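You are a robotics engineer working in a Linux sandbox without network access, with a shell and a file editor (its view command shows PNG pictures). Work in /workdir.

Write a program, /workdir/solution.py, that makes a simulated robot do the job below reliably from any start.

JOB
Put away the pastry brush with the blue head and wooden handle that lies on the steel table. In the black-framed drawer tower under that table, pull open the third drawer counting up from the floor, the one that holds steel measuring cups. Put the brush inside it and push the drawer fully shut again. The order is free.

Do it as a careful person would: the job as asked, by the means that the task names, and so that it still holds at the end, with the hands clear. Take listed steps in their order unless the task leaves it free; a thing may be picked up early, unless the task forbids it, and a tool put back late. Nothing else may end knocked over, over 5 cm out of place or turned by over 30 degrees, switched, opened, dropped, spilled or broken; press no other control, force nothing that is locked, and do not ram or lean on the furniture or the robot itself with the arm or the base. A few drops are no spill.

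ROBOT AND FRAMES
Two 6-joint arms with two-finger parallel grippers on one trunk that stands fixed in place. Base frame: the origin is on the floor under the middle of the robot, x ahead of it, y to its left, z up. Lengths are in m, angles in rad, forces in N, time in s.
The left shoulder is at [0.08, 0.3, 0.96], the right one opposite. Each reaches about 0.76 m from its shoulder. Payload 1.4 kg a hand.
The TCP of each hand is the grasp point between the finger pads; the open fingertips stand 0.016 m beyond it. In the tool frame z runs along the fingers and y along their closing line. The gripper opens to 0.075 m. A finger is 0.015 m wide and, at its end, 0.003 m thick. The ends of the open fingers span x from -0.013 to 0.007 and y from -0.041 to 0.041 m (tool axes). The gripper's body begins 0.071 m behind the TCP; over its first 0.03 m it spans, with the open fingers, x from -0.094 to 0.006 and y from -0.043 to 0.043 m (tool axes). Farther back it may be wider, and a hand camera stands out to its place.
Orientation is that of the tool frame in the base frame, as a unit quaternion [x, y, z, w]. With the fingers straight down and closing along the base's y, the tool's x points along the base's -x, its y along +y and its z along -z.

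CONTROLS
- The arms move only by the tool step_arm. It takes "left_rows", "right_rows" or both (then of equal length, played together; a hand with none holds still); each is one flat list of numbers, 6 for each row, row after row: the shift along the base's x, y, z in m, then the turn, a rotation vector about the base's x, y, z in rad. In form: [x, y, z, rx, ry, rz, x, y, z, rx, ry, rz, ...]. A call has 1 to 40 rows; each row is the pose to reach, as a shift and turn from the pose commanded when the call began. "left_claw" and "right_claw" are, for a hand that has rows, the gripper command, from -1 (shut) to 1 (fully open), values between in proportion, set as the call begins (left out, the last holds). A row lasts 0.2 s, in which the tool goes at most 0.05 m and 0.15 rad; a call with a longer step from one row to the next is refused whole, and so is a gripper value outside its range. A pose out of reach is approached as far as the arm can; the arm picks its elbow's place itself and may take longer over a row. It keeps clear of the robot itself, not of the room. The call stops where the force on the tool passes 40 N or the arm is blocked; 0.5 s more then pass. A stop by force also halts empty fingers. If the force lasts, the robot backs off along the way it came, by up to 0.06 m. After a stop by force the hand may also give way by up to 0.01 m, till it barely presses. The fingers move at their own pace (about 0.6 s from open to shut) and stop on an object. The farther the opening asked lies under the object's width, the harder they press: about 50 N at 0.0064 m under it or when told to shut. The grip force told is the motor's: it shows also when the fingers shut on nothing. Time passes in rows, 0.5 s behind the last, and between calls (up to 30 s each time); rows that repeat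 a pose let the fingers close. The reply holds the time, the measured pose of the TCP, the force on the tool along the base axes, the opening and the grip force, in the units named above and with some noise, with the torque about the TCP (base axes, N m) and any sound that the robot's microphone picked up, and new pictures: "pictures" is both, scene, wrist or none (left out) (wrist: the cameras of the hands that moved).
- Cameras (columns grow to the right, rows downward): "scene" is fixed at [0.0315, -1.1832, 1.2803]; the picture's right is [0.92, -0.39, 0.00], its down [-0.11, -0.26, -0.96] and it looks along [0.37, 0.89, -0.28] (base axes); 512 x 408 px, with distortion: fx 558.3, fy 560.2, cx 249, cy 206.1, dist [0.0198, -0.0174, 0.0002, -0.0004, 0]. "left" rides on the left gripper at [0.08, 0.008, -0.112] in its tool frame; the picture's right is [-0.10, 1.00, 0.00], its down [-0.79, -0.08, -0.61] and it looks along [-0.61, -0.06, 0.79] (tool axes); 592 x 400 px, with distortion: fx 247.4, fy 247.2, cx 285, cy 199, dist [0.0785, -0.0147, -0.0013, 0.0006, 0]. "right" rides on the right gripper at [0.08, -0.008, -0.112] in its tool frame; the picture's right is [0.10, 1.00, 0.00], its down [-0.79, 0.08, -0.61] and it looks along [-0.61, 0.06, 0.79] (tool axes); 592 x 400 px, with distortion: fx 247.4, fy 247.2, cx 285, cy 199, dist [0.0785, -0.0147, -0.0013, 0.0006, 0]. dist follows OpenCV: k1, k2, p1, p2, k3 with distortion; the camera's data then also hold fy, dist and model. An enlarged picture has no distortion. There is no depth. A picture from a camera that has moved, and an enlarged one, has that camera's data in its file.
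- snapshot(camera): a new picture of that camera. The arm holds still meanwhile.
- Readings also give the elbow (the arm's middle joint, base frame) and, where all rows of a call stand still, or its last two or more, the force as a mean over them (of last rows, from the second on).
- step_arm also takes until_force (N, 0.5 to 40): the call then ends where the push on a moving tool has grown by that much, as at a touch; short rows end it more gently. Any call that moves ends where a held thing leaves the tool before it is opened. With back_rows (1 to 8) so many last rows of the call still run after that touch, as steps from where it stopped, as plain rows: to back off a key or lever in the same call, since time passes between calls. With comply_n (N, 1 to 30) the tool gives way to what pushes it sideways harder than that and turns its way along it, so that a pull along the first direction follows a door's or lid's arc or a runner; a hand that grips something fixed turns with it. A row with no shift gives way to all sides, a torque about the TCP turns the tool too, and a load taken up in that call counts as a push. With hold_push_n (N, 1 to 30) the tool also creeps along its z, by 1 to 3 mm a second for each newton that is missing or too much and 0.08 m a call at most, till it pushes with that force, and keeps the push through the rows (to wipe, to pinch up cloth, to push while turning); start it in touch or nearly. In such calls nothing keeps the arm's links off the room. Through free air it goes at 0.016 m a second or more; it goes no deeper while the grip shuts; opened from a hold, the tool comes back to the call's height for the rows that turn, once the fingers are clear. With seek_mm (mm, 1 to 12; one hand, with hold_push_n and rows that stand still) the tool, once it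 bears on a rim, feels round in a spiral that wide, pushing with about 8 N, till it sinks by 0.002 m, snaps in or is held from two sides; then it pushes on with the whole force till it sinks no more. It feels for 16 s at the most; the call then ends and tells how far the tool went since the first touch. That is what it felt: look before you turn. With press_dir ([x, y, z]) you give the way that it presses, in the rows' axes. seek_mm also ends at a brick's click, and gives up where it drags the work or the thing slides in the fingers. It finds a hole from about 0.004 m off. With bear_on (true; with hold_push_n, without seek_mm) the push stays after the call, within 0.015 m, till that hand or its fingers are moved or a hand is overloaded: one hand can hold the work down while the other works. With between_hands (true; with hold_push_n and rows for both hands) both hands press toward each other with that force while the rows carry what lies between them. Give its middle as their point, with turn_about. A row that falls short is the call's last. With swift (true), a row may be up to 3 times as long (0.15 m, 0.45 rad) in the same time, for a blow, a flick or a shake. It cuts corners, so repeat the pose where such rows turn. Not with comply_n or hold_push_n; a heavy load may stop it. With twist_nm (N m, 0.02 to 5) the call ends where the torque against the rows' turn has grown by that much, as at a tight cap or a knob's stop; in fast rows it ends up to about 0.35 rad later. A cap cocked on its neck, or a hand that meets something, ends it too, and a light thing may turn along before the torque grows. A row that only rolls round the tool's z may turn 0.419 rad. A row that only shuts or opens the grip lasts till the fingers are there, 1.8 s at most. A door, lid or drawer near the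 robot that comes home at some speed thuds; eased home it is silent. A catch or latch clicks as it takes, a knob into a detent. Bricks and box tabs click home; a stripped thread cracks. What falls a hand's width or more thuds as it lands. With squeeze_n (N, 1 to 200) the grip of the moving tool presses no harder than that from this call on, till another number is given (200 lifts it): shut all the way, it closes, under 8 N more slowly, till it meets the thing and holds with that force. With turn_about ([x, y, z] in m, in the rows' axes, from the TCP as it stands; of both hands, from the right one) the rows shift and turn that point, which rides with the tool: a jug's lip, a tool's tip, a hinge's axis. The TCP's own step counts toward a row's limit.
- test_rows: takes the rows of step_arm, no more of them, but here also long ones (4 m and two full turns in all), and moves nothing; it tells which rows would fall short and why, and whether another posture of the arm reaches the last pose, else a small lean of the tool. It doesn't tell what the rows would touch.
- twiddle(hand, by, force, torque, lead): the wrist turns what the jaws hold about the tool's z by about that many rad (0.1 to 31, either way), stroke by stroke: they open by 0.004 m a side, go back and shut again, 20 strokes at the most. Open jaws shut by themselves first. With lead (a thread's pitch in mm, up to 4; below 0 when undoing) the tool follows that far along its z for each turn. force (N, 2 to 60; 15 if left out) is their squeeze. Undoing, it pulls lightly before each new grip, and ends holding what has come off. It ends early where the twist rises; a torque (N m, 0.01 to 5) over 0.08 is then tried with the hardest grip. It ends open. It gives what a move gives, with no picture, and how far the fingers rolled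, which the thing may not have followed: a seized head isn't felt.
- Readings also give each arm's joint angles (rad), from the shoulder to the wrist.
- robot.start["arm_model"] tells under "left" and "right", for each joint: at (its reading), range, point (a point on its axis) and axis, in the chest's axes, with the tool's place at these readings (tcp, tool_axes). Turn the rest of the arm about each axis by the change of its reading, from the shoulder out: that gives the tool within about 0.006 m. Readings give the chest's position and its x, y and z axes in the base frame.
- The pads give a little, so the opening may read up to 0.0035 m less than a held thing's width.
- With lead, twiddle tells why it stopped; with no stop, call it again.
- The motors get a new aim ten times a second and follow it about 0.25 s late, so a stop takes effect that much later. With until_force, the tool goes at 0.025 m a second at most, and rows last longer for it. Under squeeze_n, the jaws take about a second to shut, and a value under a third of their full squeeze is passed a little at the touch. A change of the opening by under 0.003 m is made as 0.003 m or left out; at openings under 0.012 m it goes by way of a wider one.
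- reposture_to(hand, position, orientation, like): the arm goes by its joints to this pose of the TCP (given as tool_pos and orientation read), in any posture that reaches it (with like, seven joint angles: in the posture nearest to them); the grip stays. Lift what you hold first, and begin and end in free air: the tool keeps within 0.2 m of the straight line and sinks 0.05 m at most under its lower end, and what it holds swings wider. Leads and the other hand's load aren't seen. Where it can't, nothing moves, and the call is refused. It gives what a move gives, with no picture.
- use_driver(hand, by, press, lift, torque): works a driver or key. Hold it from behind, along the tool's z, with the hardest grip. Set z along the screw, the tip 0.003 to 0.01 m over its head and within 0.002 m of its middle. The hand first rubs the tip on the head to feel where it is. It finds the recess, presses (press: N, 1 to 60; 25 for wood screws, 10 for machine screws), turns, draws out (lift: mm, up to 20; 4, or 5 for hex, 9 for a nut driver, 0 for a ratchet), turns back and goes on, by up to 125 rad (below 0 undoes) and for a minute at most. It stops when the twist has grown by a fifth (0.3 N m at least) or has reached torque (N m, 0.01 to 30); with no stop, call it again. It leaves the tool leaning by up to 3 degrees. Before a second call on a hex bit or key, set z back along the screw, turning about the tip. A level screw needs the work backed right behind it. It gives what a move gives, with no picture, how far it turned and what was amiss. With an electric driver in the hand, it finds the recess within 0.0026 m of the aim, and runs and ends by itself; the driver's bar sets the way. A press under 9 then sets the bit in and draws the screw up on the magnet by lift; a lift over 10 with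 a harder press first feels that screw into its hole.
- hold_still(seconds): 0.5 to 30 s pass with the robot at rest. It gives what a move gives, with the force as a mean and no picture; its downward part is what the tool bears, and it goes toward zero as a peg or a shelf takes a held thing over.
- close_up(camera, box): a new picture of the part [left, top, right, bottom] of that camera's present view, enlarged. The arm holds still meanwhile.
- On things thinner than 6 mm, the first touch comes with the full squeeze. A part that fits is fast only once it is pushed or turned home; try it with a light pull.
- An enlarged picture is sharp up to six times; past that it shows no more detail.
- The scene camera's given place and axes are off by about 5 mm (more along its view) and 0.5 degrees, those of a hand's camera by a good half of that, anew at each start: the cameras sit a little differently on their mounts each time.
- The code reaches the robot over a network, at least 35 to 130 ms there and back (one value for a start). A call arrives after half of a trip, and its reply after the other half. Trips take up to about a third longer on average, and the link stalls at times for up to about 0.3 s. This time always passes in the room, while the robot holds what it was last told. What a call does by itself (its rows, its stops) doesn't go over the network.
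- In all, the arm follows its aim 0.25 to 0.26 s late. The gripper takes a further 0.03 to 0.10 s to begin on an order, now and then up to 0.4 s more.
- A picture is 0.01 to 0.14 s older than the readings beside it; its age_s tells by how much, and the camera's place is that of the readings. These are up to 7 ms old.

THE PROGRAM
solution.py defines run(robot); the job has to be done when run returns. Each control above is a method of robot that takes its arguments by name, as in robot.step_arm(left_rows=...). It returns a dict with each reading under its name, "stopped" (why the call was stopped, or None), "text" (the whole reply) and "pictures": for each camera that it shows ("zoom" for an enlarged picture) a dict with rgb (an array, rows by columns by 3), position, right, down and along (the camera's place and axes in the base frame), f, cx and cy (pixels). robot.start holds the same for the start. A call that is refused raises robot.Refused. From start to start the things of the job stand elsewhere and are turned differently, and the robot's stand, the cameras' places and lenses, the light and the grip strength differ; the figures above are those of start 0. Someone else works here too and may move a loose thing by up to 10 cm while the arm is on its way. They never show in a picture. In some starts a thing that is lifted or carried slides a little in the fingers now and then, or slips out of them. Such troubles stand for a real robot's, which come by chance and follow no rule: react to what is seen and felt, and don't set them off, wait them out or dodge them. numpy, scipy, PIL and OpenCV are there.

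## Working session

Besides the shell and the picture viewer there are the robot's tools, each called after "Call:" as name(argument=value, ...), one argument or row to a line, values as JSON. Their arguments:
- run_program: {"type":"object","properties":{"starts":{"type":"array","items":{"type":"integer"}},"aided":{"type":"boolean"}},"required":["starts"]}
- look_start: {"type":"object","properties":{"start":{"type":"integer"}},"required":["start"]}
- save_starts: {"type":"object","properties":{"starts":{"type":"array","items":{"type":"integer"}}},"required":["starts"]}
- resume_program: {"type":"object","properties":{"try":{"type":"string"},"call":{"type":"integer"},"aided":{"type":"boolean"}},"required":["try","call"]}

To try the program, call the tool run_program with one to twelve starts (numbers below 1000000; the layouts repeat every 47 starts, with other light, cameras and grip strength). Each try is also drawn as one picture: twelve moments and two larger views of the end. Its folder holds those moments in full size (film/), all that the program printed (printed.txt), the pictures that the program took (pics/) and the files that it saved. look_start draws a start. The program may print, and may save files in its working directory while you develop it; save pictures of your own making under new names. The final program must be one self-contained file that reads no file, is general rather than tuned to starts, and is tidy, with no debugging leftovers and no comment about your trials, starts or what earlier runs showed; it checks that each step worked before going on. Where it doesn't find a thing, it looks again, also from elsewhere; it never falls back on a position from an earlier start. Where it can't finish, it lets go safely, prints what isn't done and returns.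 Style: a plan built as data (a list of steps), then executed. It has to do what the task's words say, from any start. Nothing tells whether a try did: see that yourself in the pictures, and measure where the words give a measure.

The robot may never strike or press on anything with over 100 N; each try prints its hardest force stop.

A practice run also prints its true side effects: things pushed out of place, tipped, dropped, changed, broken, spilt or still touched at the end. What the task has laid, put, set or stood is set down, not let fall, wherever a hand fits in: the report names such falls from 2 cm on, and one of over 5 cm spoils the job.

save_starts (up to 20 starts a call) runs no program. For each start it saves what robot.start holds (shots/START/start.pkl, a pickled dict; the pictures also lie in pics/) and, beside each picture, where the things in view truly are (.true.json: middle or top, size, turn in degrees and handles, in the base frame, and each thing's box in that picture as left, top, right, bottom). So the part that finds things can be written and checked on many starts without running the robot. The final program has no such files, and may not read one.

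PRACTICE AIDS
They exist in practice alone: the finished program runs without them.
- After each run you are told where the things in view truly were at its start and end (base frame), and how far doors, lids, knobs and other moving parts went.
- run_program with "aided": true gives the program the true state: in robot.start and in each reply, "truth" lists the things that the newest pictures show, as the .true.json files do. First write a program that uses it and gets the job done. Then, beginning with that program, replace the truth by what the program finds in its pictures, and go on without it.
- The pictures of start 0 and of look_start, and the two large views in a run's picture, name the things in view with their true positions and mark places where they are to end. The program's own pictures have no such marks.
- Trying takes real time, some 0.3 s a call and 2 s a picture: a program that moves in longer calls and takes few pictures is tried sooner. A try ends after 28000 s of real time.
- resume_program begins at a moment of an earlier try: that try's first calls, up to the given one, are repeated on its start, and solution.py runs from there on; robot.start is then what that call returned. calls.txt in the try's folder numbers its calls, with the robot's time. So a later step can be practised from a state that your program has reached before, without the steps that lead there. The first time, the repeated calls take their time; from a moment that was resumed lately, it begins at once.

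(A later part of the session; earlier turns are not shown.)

View /workdir/view/a.png

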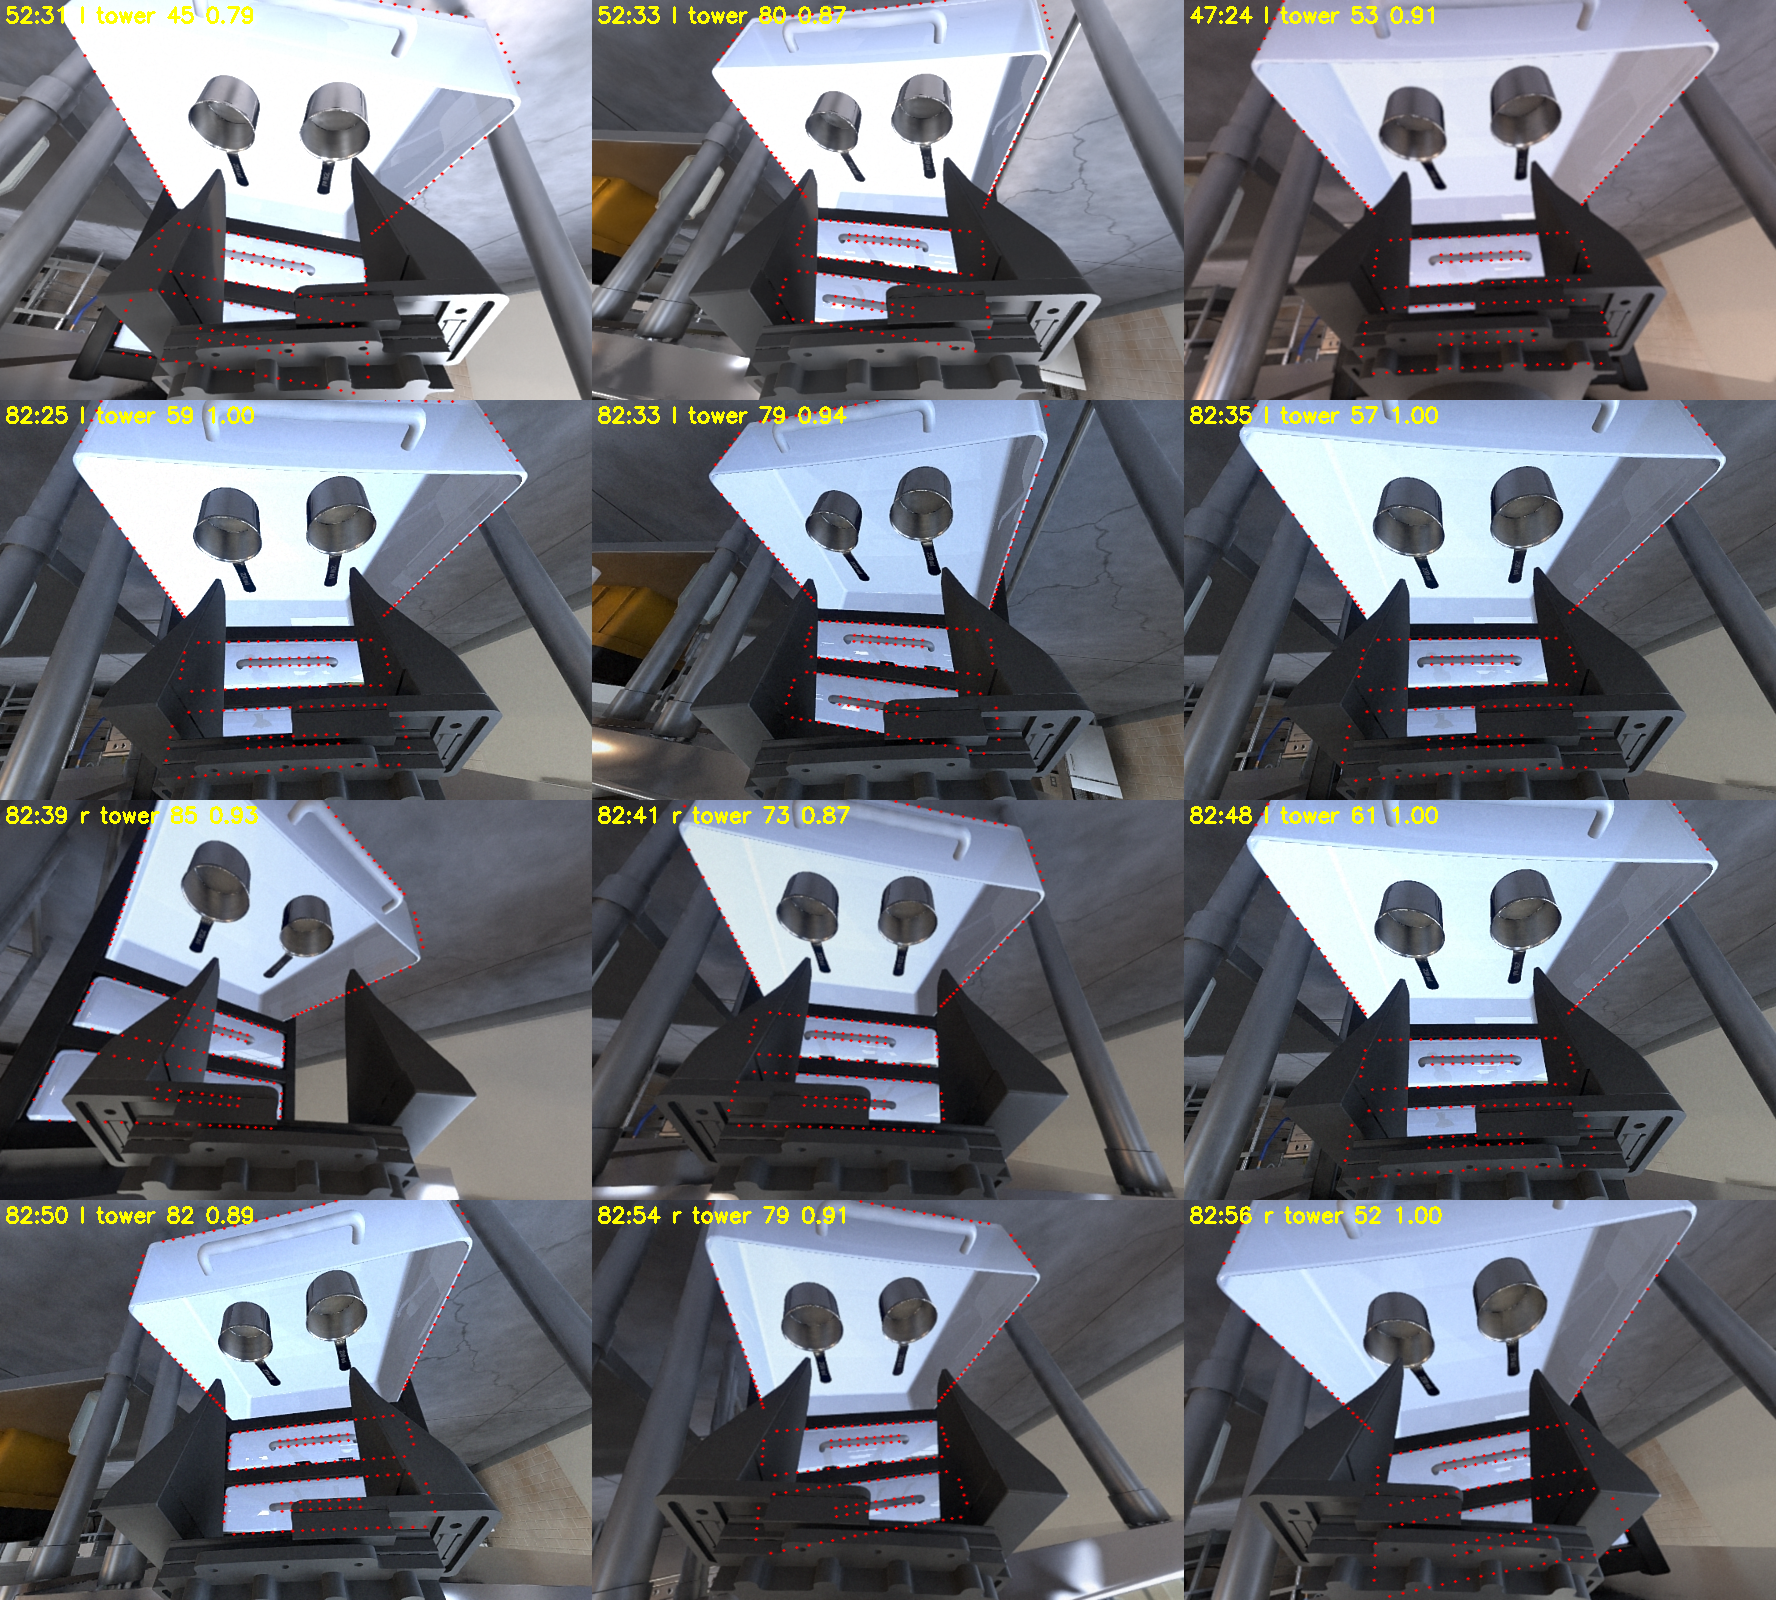

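```bash
cd /workdir; ls; wc -l src/*.py tools/*.py; cat src/a_base.py src/b_view.py
```

```text
__pycache__
exp1.py
exp2.py
exp3.py
exp4.py
exp5.py
exp6.py
exp7.py
exp8.py
exp9.py
old
pics
runs
shots
solution.py
src
start0
tools
view
   125 src/a_base.py
   111 src/b_view.py
   114 src/c_tower.py
    82 src/d_brush.py
    40 src/e_cups.py
   140 src/f_arm.py
   270 src/g_motion.py
   194 src/h_drawer.py
   100 src/i_grips.py
   226 src/j_fetch.py
    78 src/k_place.py
    58 src/l_plan.py
    35 tools/aik.py
    74 tools/ba.py
    63 tools/ba2.py
    50 tools/ba3.py
     5 tools/calls.py
    23 tools/cam.py
    38 tools/dev.py
    27 tools/kin.py
    14 tools/mont.py
    17 tools/notes.py
    10 tools/pics.py
    25 tools/pullplan.py
    26 tools/rec.py
    13 tools/show.py
    17 tools/t_aim.py
     9 tools/t_aim2.py
     9 tools/t_arm.py
    15 tools/t_brush.py
    22 tools/t_dec.py
    13 tools/t_dv.py
    14 tools/t_err.py
    12 tools/t_hand.py
     7 tools/t_list.py
    12 tools/t_pl.py
    14 tools/t_pl2.py
    38 tools/t_place.py
    13 tools/t_reach.py
    14 tools/t_rect.py
     7 tools/t_stroke.py
     8 tools/t_stroke2.py
    10 tools/t_tower.py
     9 tools/tab.py
    33 tools/xlib.py
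  2234 total
"""Put the pastry brush into the third drawer of the tower and shut the drawer.

The arms' readings are off by up to a centimetre and several degrees, so every close move
is aimed from a hand picture: a model of the tower, the brush or the open drawer is fitted
to the picture, which tells where the hand truly is relative to that thing.

Places are given in the tower's frame: origin on the floor under the middle of its front,
x into the tower, y to its left, z up.
"""
from collections import namedtuple
from itertools import combinations, product

import cv2
import numpy as np
from scipy.ndimage import map_coordinates
from scipy.spatial.transform import Rotation

EX, EY, EZ = np.eye(3)
SIDE = {"left": 1, "right": -1}

# The furniture's measures (m).
FRONT_HALF, FRAME_HALF, FRAME_PROUD = 0.153, 0.1575, 0.004
FRONT_SPANS = [(0.049, 0.266), (0.2925, 0.488), (0.5145, 0.620), (0.6465, 0.7155), (0.7413, 0.810)]
BAR_HEIGHTS = [0.235, 0.458, 0.590, 0.685, 0.780]
BAR_OUT, BAR_RADIUS, BAR_HALF = 0.024, 0.005, 0.075
THIRD = 2
DRAWER_FLOOR, DRAWER_RIM, DRAWER_WALL = 0.518, 0.615, 0.006
TABLE_TOP, TABLE_UNDER, TABLE_FRONT, TABLE_RIGHT, TABLE_LEFT = 0.90, 0.845, -0.143, -0.325, 0.44


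class Trouble(Exception):
    """A step did not work; the message says what was seen or felt."""


class Slip(Trouble):
    """The brush left this arm's fingers."""

    def __init__(self, arm):
        super().__init__("the brush slipped out of the fingers")
        self.arm = arm


# ---------------------------------------------------------------- geometry

def turn(vector):
    return Rotation.from_rotvec(vector).as_matrix()


def turn_of(matrix):
    return Rotation.from_matrix(matrix).as_rotvec()


def euler(order, *angles):
    """Rotation matrices from intrinsic turns; the angles broadcast against each other."""
    angles = np.stack(np.broadcast_arrays(*angles), -1).astype(float)
    flat = Rotation.from_euler(order, angles.reshape(-1, len(order))).as_matrix()
    return flat.reshape(angles.shape[:-1] + (3, 3))


def unit(v):
    return v / (np.linalg.norm(v, axis=-1, keepdims=True) + 1e-12)


def wrap(angle):
    return (angle + np.pi) % (2 * np.pi) - np.pi


def grid(*axes):
    return [a.ravel() for a in np.meshgrid(*axes, indexing="ij")]


class Pose:
    """A place p and axes R, or a whole array of them."""

    def __init__(self, p, R=np.eye(3)):
        p, R = np.asarray(p, float), np.asarray(R, float)
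        shape = np.broadcast_shapes(p.shape[:-1], R.shape[:-2])
        self.p, self.R = np.broadcast_to(p, shape + (3,)), np.broadcast_to(R, shape + (3, 3))

    def __matmul__(self, other):
        return Pose(self.p + (self.R @ other.p[..., None])[..., 0], self.R @ other.R)

    def __getitem__(self, index):
        return Pose(self.p[index], self.R[index])

    def inverse(self):
        R = np.swapaxes(self.R, -1, -2)
        return Pose(-(R @ self.p[..., None])[..., 0], R)

    def place(self, points):
        return points @ np.swapaxes(self.R, -1, -2) + self.p[..., None, :]

    def shifted(self, shift):
        return Pose(self.p + shift, self.R)

    def backed(self, distance):
        return Pose(self.p - distance * self.R[..., 2], self.R)

    def nudged(self, step):
        """Shifted by step[:3] and turned about its own place by step[3:6]."""
        return Pose(self.p + step[:3], turn(step[3:6]) @ self.R)

    def step_to(self, other):
        return np.r_[other.p - self.p, turn_of(other.R @ self.R.T)]

    @property
    def yaw(self):
        return np.arctan2(self.R[..., 1, 0], self.R[..., 0, 0])


def flat_pose(x, y, z, yaw):
    return Pose(np.stack(np.broadcast_arrays(x, y, z), -1), euler("Z", yaw))


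def solve(misfit, x, spread, soft, rounds=3):
    """Robust least squares; spread is how far each unknown is expected to lie from zero."""
    x, spread = np.array(x, float), np.asarray(spread, float)
    for _ in range(rounds):
        r = misfit(x)
        J = np.stack([(misfit(x + 1e-5 * e) - r) / 1e-5 for e in np.eye(len(x))], 1)
        weight = 1 / (soft ** 2 + r ** 2)
        normal = J.T @ (J * weight[:, None]) + np.diag(spread ** -2.0)
        x -= np.linalg.solve(normal, J.T @ (weight * r) + x / spread ** 2)
    return x


# ---------------------------------------------------------------- pictures

FINGER = np.array([  # tool x, distance from the pad, tool z
    [0.007, 0, 0.016], [0.007, 0.003, 0.016], [-0.008, 0, 0.016], [-0.008, 0.003, 0.016],
    [0.004, 0, -0.058], [0.004, 0.026, -0.056], [-0.062, 0, -0.040], [-0.094, 0, -0.058],
    [-0.094, 0.026, -0.058], [0.004, 0.026, -0.071], [-0.094, 0.026, -0.071]])
RAIL = np.stack(grid([-0.094, 0.006], [-0.043, 0.043], [-0.066, -0.095]), 1)


def finger(side, opening):
    return (FINGER + [0, opening / 2, 0]) * [1, side, 1]


class View:
    """A picture, its lens, and where its camera sits on the hand."""

    def __init__(self, picture, tool, opening):
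        self.rgb = np.asarray(picture["rgb"])
        self.focal = np.array([picture["f"], picture.get("fy", picture["f"])])
        self.centre = np.array([picture["cx"], picture["cy"]])
        self.dist = np.array(picture.get("dist", np.zeros(5)), float)
        axes = np.c_[picture["right"], picture["down"], picture["along"]]
        camera = Pose(picture["position"], Rotation.from_matrix(axes).as_matrix())
        self.tool, self.opening, self.mount = tool, opening, tool.inverse() @ camera
        smooth = cv2.GaussianBlur(self.rgb.astype(np.float32), (0, 0), 0.7)
        self.grey, self.warmth = smooth.mean(2), smooth[..., 0] - smooth[..., 2]
        self.tint = cv2.GaussianBlur(self.warmth / (self.grey + 20), (0, 0), 1.0)
        self.tint -= np.median(self.tint)
        self.free = self._beside_gripper()

    def _beside_gripper(self):
        covered = np.zeros(self.grey.shape, np.uint8)
        fingers = [finger(s, self.opening) for s in (1, -1)]
        for part in fingers + [np.vstack([RAIL] + [f[-2:] for f in fingers])]:
            hull = cv2.convexHull(self.project(part, Pose(np.zeros(3))).astype(np.int32))
            cv2.fillConvexPoly(covered, hull, 1)
        return cv2.dilate(covered, cv2.getStructuringElement(cv2.MORPH_ELLIPSE, (15, 15))) == 0

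    def project(self, points, tool):
        camera = tool @ self.mount
        q = (points - camera.p) @ camera.R
        depth = np.maximum(q[..., 2], 1e-3)
        x, y = q[..., 0] / depth, q[..., 1] / depth
        r2 = np.minimum(x * x + y * y, 3.0)
        k1, k2, p1, p2, k3 = self.dist
        gain = 1 + r2 * (k1 + r2 * (k2 + r2 * k3))
        bent = np.stack([x * gain + 2 * p1 * x * y + p2 * (r2 + 2 * x * x),
                         y * gain + p1 * (r2 + 2 * y * y) + 2 * p2 * x * y], -1)
        return bent * self.focal + self.centre

    def on_level(self, pixels, tool, height):
        """Where the rays through these pixels meet a level plane (nan if they never do)."""
        camera = tool @ self.mount
        lens = np.array([[self.focal[0], 0, self.centre[0]], [0, self.focal[1], self.centre[1]], [0, 0, 1]])
        plain = cv2.undistortPoints(np.asarray(pixels, float).reshape(-1, 1, 2), lens, self.dist)[:, 0]
        rays = np.c_[plain, np.ones(len(plain))] @ camera.R.T
        length = (height - camera.p[2]) / rays[:, 2]
        return camera.p + rays * np.where(length > 0, length, np.nan)[:, None]

    def shows(self, pixels):
        """Which pixels lie in the picture and beside the gripper."""
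        rows, columns = self.free.shape
        u, v = pixels[..., 0], pixels[..., 1]
        inside = (u > 2) & (u < columns - 3) & (v > 2) & (v < rows - 3)
        return inside & self.free[np.clip(v, 0, rows - 1).astype(int), np.clip(u, 0, columns - 1).astype(int)]

    @staticmethod
    def sample(image, pixels):
        return map_coordinates(image, [pixels[..., 1], pixels[..., 0]], order=1, mode="nearest")

    def edges(self, image, outline, tool, reach):
        """Look across each outline point for the steepest fall of image, going outward.

        An outline is (points, directions along it, directions outward). Gives the pixels
        found, the outward normals in the picture and the height of each fall.
        """
        points, along, outward = outline
        at = self.project(points, tool)
        tangent = unit(self.project(points + 1e-4 * along, tool) - at)
        normal = np.c_[-tangent[:, 1], tangent[:, 0]]
        normal *= np.sign(np.sum(normal * (self.project(points + 1e-4 * outward, tool) - at), 1))[:, None]
        steps = np.arange(-reach - 1, reach + 1.01, 0.25)
        values = self.sample(image, at[:, None] + steps[:, None] * normal[:, None])
        fall = values[:, :-8] - values[:, 8:]
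        best = np.argmax(fall * (1 - 0.3 * (steps[4:-4] / reach) ** 2), 1)
        height = fall[np.arange(len(at)), best] * (best > 0) * (best < fall.shape[1] - 1)
        return at + steps[best + 4][:, None] * normal, normal, height


def track(view, image, model, x, spread, reaches, least):
    """Fit unknowns x so that an outline lies on the picture's edges.

    model(x) gives (tool pose, outline, which points should show). Gives the fitted x and,
    for each point, whether it should show and whether it lies on an edge.
    """
    for reach in reaches:
        tool, outline, open_to_view = model(x)
        found, normal, height = view.edges(image, outline, tool, reach)
        expected = open_to_view & view.shows(view.project(outline[0], tool))
        used = expected & (height > least) & view.shows(found)

        def misfit(y):
            moved_tool, moved, _ = model(y)
            return np.sum((view.project(moved[0][used], moved_tool) - found[used]) * normal[used], 1)

        x = solve(misfit, x, spread, max(0.8, reach / 3), 2)
    fits = used.copy()
    fits[used] = np.abs(misfit(x)) < 1.5
    return x, expected, fits
```

```bash
cd /workdir; cat src/c_tower.py src/d_brush.py src/e_cups.py
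```

```text
# ---------------------------------------------------------------- the tower

# The tool's true pose, how far the third drawer stands out, and the number and share of edge points that fit.
TowerFit = namedtuple("TowerFit", "tool slide count share")


def front_edges(eye):
    """Rows (drawer, whether it slides with it, point, along, outward) for the white fronts and their bars.

    Above a front and on its near side the white reaches to the black frame.
    """
    rows = []
    for k, (low, high) in enumerate(FRONT_SPANS):
        for y in np.linspace(-0.135, 0.135, 19):
            rows += [(k, 1, 0, y, low, *EY, *-EZ), (k, 0, 0, y, high, *EY, *EZ)]
        for side in (1, -1):
            near = side * eye[1] > FRONT_HALF
            x, y = (-FRAME_PROUD, side * FRAME_HALF) if near else (0, side * FRONT_HALF)
            rows += [(k, not near, x, y, z, *EZ, *side * EY) for z in np.arange(low + 0.015, high - 0.012, 0.012)]
            bar = np.array([-BAR_OUT, 0, BAR_HEIGHTS[k]])
            across = side * unit(np.cross(EY, bar - eye))
            rows += [(k, 1, *(bar + BAR_RADIUS * across + y * EY), *EY, *-across)
                     for y in np.linspace(-0.055, 0.055, 9)]
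    return np.array(rows, float)


def drawer_edges(eye, slide):
    """The same rows for the silhouette of the third drawer where it stands out of the tower."""
    low, high = drawer_block(0)[0]
    high[0] = slide
    faces = [(-EX, low), (EY, high), (-EY, low), (EZ, high), (-EZ, low)]
    rows = []
    for (a, on_a), (b, on_b) in combinations(faces, 2):
        along = np.abs(np.cross(a, b))
        if along.any() and ((eye + slide * EX - on_a) @ a > 0) != ((eye + slide * EX - on_b) @ b > 0):
            corner = np.abs(a) * on_a + np.abs(b) * on_b
            rows += [(THIRD, 1, *(corner + s * along), *along, *(a + b))
                     for s in np.arange(low @ along + 0.02, high @ along - 0.02, 0.012)]
    return np.array(rows, float).reshape(-1, 11)


def hidden_by(box, points, eye):
    """Which points a box (low corner, high corner) hides from the eye."""
    shares = (box[:, None] - eye) / (points - eye + 1e-9)
    return np.maximum(shares.min(0).max(-1), 0) < np.minimum(shares.max(0).min(-1), 0.99)


def behind_table(points, eye):
    return hidden_by(table_boxes()[0], points, eye)


def fit_tower(view, guess, slide, spread, reaches):
    """Refine a guess of the tool's pose and the drawer's slide; spread is for those seven numbers."""
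    eye = (guess @ view.mount).p
    rows = front_edges(eye)
    if slide > 0.05:
        rows = rows[(rows[:, 0] != THIRD) & ~hidden_by(drawer_block(slide)[0], rows[:, 2:5], eye)]
        rows = np.vstack([rows, drawer_edges(eye, slide)])
    points, along, outward = rows[:, 2:5], rows[:, 5:8], rows[:, 8:]
    pulled = np.outer((rows[:, 0] == THIRD) * rows[:, 1], -EX)
    shown = ~behind_table(points + slide * pulled, eye)
    is_bar = points[:, 0] < -0.01
    least = np.where(is_bar, 0.05, 0.12) * np.percentile(view.grey, 97)

    def model(x):
        return guess.nudged(x), (points + (slide + x[6]) * pulled, along, outward), shown

    x, expected, fits = track(view, view.grey, model, np.zeros(7), spread, reaches, least)
    count = fits[~is_bar].sum()
    return TowerFit(guess.nudged(x), slide + x[6], count, count / max(expected[~is_bar].sum(), 1))


def bright_quadrangles(view):
    """The corners of bright four-sided patches that lie wholly in view."""
    found = []
    for share in (0.45, 0.6, 0.75):
        bright = (view.grey > share * np.percentile(view.grey, 99)).astype(np.uint8)
        for contour in cv2.findContours(bright, cv2.RETR_EXTERNAL, cv2.CHAIN_APPROX_SIMPLE)[0]:
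            hull = cv2.convexHull(contour)
            corners = cv2.approxPolyDP(hull, 0.025 * cv2.arcLength(hull, True), True)[:, 0].astype(float)
            if (len(corners) == 4 and cv2.contourArea(contour) > max(300, 0.75 * cv2.contourArea(hull))
                    and view.shows(corners).all()
                    and all(np.linalg.norm(corners.mean(0) - c.mean(0)) > 4 for c in found)):
                found.append(corners)
    return found


def search_tower(view):
    """Try each bright patch as each drawer front; gives a list of the best fit, if there is one."""
    fits = []
    for corners in bright_quadrangles(view):
        for low, high in FRONT_SPANS:
            front = np.array([[0, FRONT_HALF, low], [0, -FRONT_HALF, low],
                              [0, -FRONT_HALF, high], [0, FRONT_HALF, high]])
            for pixels in (np.roll(c, k, 0) for c in (corners, corners[::-1]) for k in range(4)):
                rough = view.on_level(pixels, view.tool, front[:, 2])
                across = (rough[0] + rough[3] - rough[1] - rough[2]) / 2
                if not (across[1] > 0.05 and 0.2 < np.linalg.norm(across) < 0.45
                        and np.linalg.norm((rough[0] + rough[1] - rough[2] - rough[3])[:2]) < 0.2):
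                    continue
                middle = rough.mean(0)
                start = flat_pose(*middle[:2], 0, np.arctan2(-across[0], across[1])).inverse() @ view.tool
                x = solve(lambda x: (view.project(front, start.nudged(x)) - pixels).ravel(),
                          np.zeros(6), [0.2, 0.2, 0.01, 0.05, 0.05, 0.5], 2.0, 6)
                if np.abs(view.project(front, start.nudged(x)) - pixels).max() > 6:
                    continue
                fit = fit_tower(view, start.nudged(x), 0, [0.05, 0.05, 0.01, 0.05, 0.05, 0.1, 1e-4],
                                (8, 6, 4, 3, 2))
                tilt, rise = np.linalg.norm(fit.tool.R[2] - view.tool.R[2]), fit.tool.p[2] - view.tool.p[2]
                if fit.count > 70 and fit.share > 0.55 and tilt < 0.2 and abs(rise) < 0.04:
                    fits.append(fit)
    return sorted(fits, key=lambda fit: fit.count)[-1:]


# ---------------------------------------------------------------- the brush
# Its own frame lies under its middle, x toward the head.

BRUSH_END, FERRULE, HEAD_HALF, BRUSH_HEIGHT = 0.103, 0.044, 0.018, 0.011
HANDLE_PROFILE = ([-0.095, -0.04, -0.01, 0.015, FERRULE], [0.0087, 0.0083, 0.0087, 0.010, 0.0125])
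BRUSH_REACHES = (14, 10, 7, 5, 3, 2)   # pixels


def brush_half_width(x):
    return np.where(x > FERRULE, HEAD_HALF, np.interp(x, *HANDLE_PROFILE))


def brush_balls():
    x = np.linspace(-0.095, 0.088, 13)
    return np.c_[x, 0 * x, 0 * x + BRUSH_HEIGHT / 2, brush_half_width(x + 0.01)]


def brush_outline(eye):
    """The brush's silhouette from the eye; outward is where the picture turns from warm to blue."""
    rows = []   # x, y, direction out of the brush, half height, edge radius, 1 for wood and -1 for blue
    for side in (1, -1):
        rows += [(x, side * brush_half_width(x), 0, side, 0.0045, 0.003, 1) for x in np.linspace(-0.092, 0.036, 17)]
        rows += [(x, side * HEAD_HALF, 0, side, 0.005, 0.0015, -1) for x in np.linspace(0.05, 0.096, 8)]
    rows += [(BRUSH_END, y, 1, 0, 0.0045, 0.001, -1) for y in np.linspace(-0.012, 0.012, 6)]
    rows += [(-0.0943 - 0.0087 * np.cos(a), 0.0087 * np.sin(a), -np.cos(a), np.sin(a), 0.0045, 0.003, 1)
             for a in np.linspace(-0.8, 0.8, 5)]
    x, y, out_x, out_y, half, radius, colour = np.array(rows, float).T
    middle, out = np.c_[x, y, 0 * x + BRUSH_HEIGHT / 2], np.c_[out_x, out_y, 0 * x]
    along = np.cross(EZ, out)
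    normal = unit(np.cross(along, middle - eye))
    normal *= np.sign(np.sum(normal * out, 1))[:, None]
    points = middle + np.outer((half - radius) * np.sign(normal[:, 2]), EZ) + radius[:, None] * (normal - out)
    joint = np.array([[FERRULE, y, 0.0103] for y in np.linspace(-0.007, 0.007, 5)])
    return (np.vstack([points, joint]), np.vstack([along, np.tile(EY, (5, 1))]),
            np.vstack([normal * colour[:, None], np.tile(EX, (5, 1))]))


def brush_match(view, tool, poses):
    """For each pose, how much warmer the handle and how much bluer the head look than what is beside them."""
    scores = []
    for stations, inside, beside, colour in ((np.linspace(-0.09, 0.035, 12), 0.003, 0.026, 1),
                                             (np.linspace(0.052, 0.094, 6), 0.009, 0.036, -1)):
        means = []
        for across in (inside, beside):
            x, y = grid(stations, [-across, across])
            pixels = view.project(poses.place(np.c_[x, y, 0 * x + 0.008]), tool)
            shown = view.shows(pixels)
            tint = view.sample(view.tint, pixels)
            means.append(np.sum(np.clip(tint, -0.5, 0.5) * shown, -1) / np.maximum(shown.sum(-1), len(x) / 3))
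        scores.append(colour * (means[0] - means[1]))
    return np.sqrt(np.maximum(scores[0], 0) * np.maximum(scores[1], 0))


def fit_brush(view, tool, guess, spread):
    """The brush's pose refined on the picture's colour edges, the points that fit and their share."""
    outline = brush_outline((guess.inverse() @ tool @ view.mount).p)
    x, expected, fits = track(view, view.warmth, lambda x: (guess.nudged(x).inverse() @ tool, outline, True),
                              np.zeros(6), spread, BRUSH_REACHES, 7)
    return guess.nudged(x), fits.sum(), fits.sum() / max(expected.sum(), 1)


def search_brush(view, tool, level, area):
    """The pose of the brush lying at this level within an area (low and high corner), or None."""
    blue = cv2.morphologyEx(((view.tint < -0.17) & view.free).astype(np.uint8), cv2.MORPH_OPEN, np.ones((3, 3)))
    _, _, sizes, middles = cv2.connectedComponentsWithStats(blue)
    if len(middles) < 2:
        return None
    heads = view.on_level(middles[1:], tool, level + 0.008)
    near = np.all((heads[:, :2] > area[0] - 0.1) & (heads[:, :2] < area[1] + 0.1), 1)
    dx, dy, yaw = grid(np.linspace(-0.018, 0.018, 7), np.linspace(-0.018, 0.018, 7), np.radians(np.arange(0, 360, 4)))
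    best, best_score = None, 0.15
    for k in np.flatnonzero(near)[np.argsort(-sizes[1:][near, cv2.CC_STAT_AREA])][:6]:
        poses = flat_pose(heads[k, 0] + dx, heads[k, 1] + dy, level, yaw) @ Pose(-0.073 * EX)
        scores = brush_match(view, tool, poses)
        scores[np.any((poses.p[:, :2] < area[0]) | (poses.p[:, :2] > area[1]), 1)] = 0
        if scores.max() > best_score:
            best, best_score = poses[np.argmax(scores)], scores.max()
    if best is None:
        return None
    pose, count, share = fit_brush(view, tool, best, [0.02, 0.02, 0.005, 0.012, 0.012, 0.2])
    return pose if count > 20 and share > 0.55 else None

# ---------------------------------------------------------------- the measuring cups

CUP_RADIUS, CUP_TOP = 0.039, 0.57
CUP_HANDLE, CUP_HANDLE_HALF = np.linspace(0.05, 0.095, 4), 0.008


def find_cups(view, tool, slide):
    """The cups that stand dark on the open drawer's floor, and their handles, as circles (x, y, radius)."""
    def brightness(places, height):
        pixels = view.project(np.stack([places.real, places.imag, 0 * places.real + height], -1), tool)
        return np.where(view.shows(pixels), view.sample(view.grey, pixels), np.nan)

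    def around(middles, radius):
        ring = middles[:, None] + radius * np.exp(1j * np.linspace(0, 2 * np.pi, 16, endpoint=False))
        return np.maximum(brightness(ring, DRAWER_FLOOR), brightness(ring, CUP_TOP))

    x, y = grid(np.arange(0.044, slide, 0.002) - slide, np.arange(-0.108, 0.109, 0.002))
    middles = x + 1j * y
    white = np.percentile(view.grey, 97)
    inside = around(middles, CUP_RADIUS - 0.006)
    scores = np.nansum(around(middles, CUP_RADIUS + 0.004) - inside, 1) / (16 * white)
    scores[np.sum(inside < 0.65 * white, 1) < 12] = 0
    ways = np.exp(1j * np.radians(np.arange(0, 360, 3)))[:, None]
    circles = []
    while scores.max() > 0.22:
        cup = middles[np.argmax(scores)]
        scores[np.abs(middles - cup) < 1.9 * CUP_RADIUS] = 0
        left, on, right = (brightness(cup + ways * (CUP_HANDLE + 2j * k * CUP_HANDLE_HALF), CUP_TOP) for k in (1, 0, -1))
        handle = cup + ways[np.argmax(np.nansum(np.fmin(left, right) - on, 1))] * CUP_HANDLE
        circles += [(cup.real, cup.imag, CUP_RADIUS)] + [(p.real, p.imag, CUP_HANDLE_HALF) for p in handle]
    return np.array(circles).reshape(-1, 3)


def cup_distance(balls, circles):
    """The least gap between any ball and the cups."""
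    beside = np.linalg.norm(balls[..., None, :2] - circles[:, :2], axis=-1) - circles[:, 2]
    beside, above = beside.min(-1), balls[..., 2] - CUP_TOP
    distance = np.hypot(np.maximum(beside, 0), np.maximum(above, 0)) + np.minimum(np.maximum(beside, above), 0)
    return (distance - balls[..., 3]).min(-1)
```

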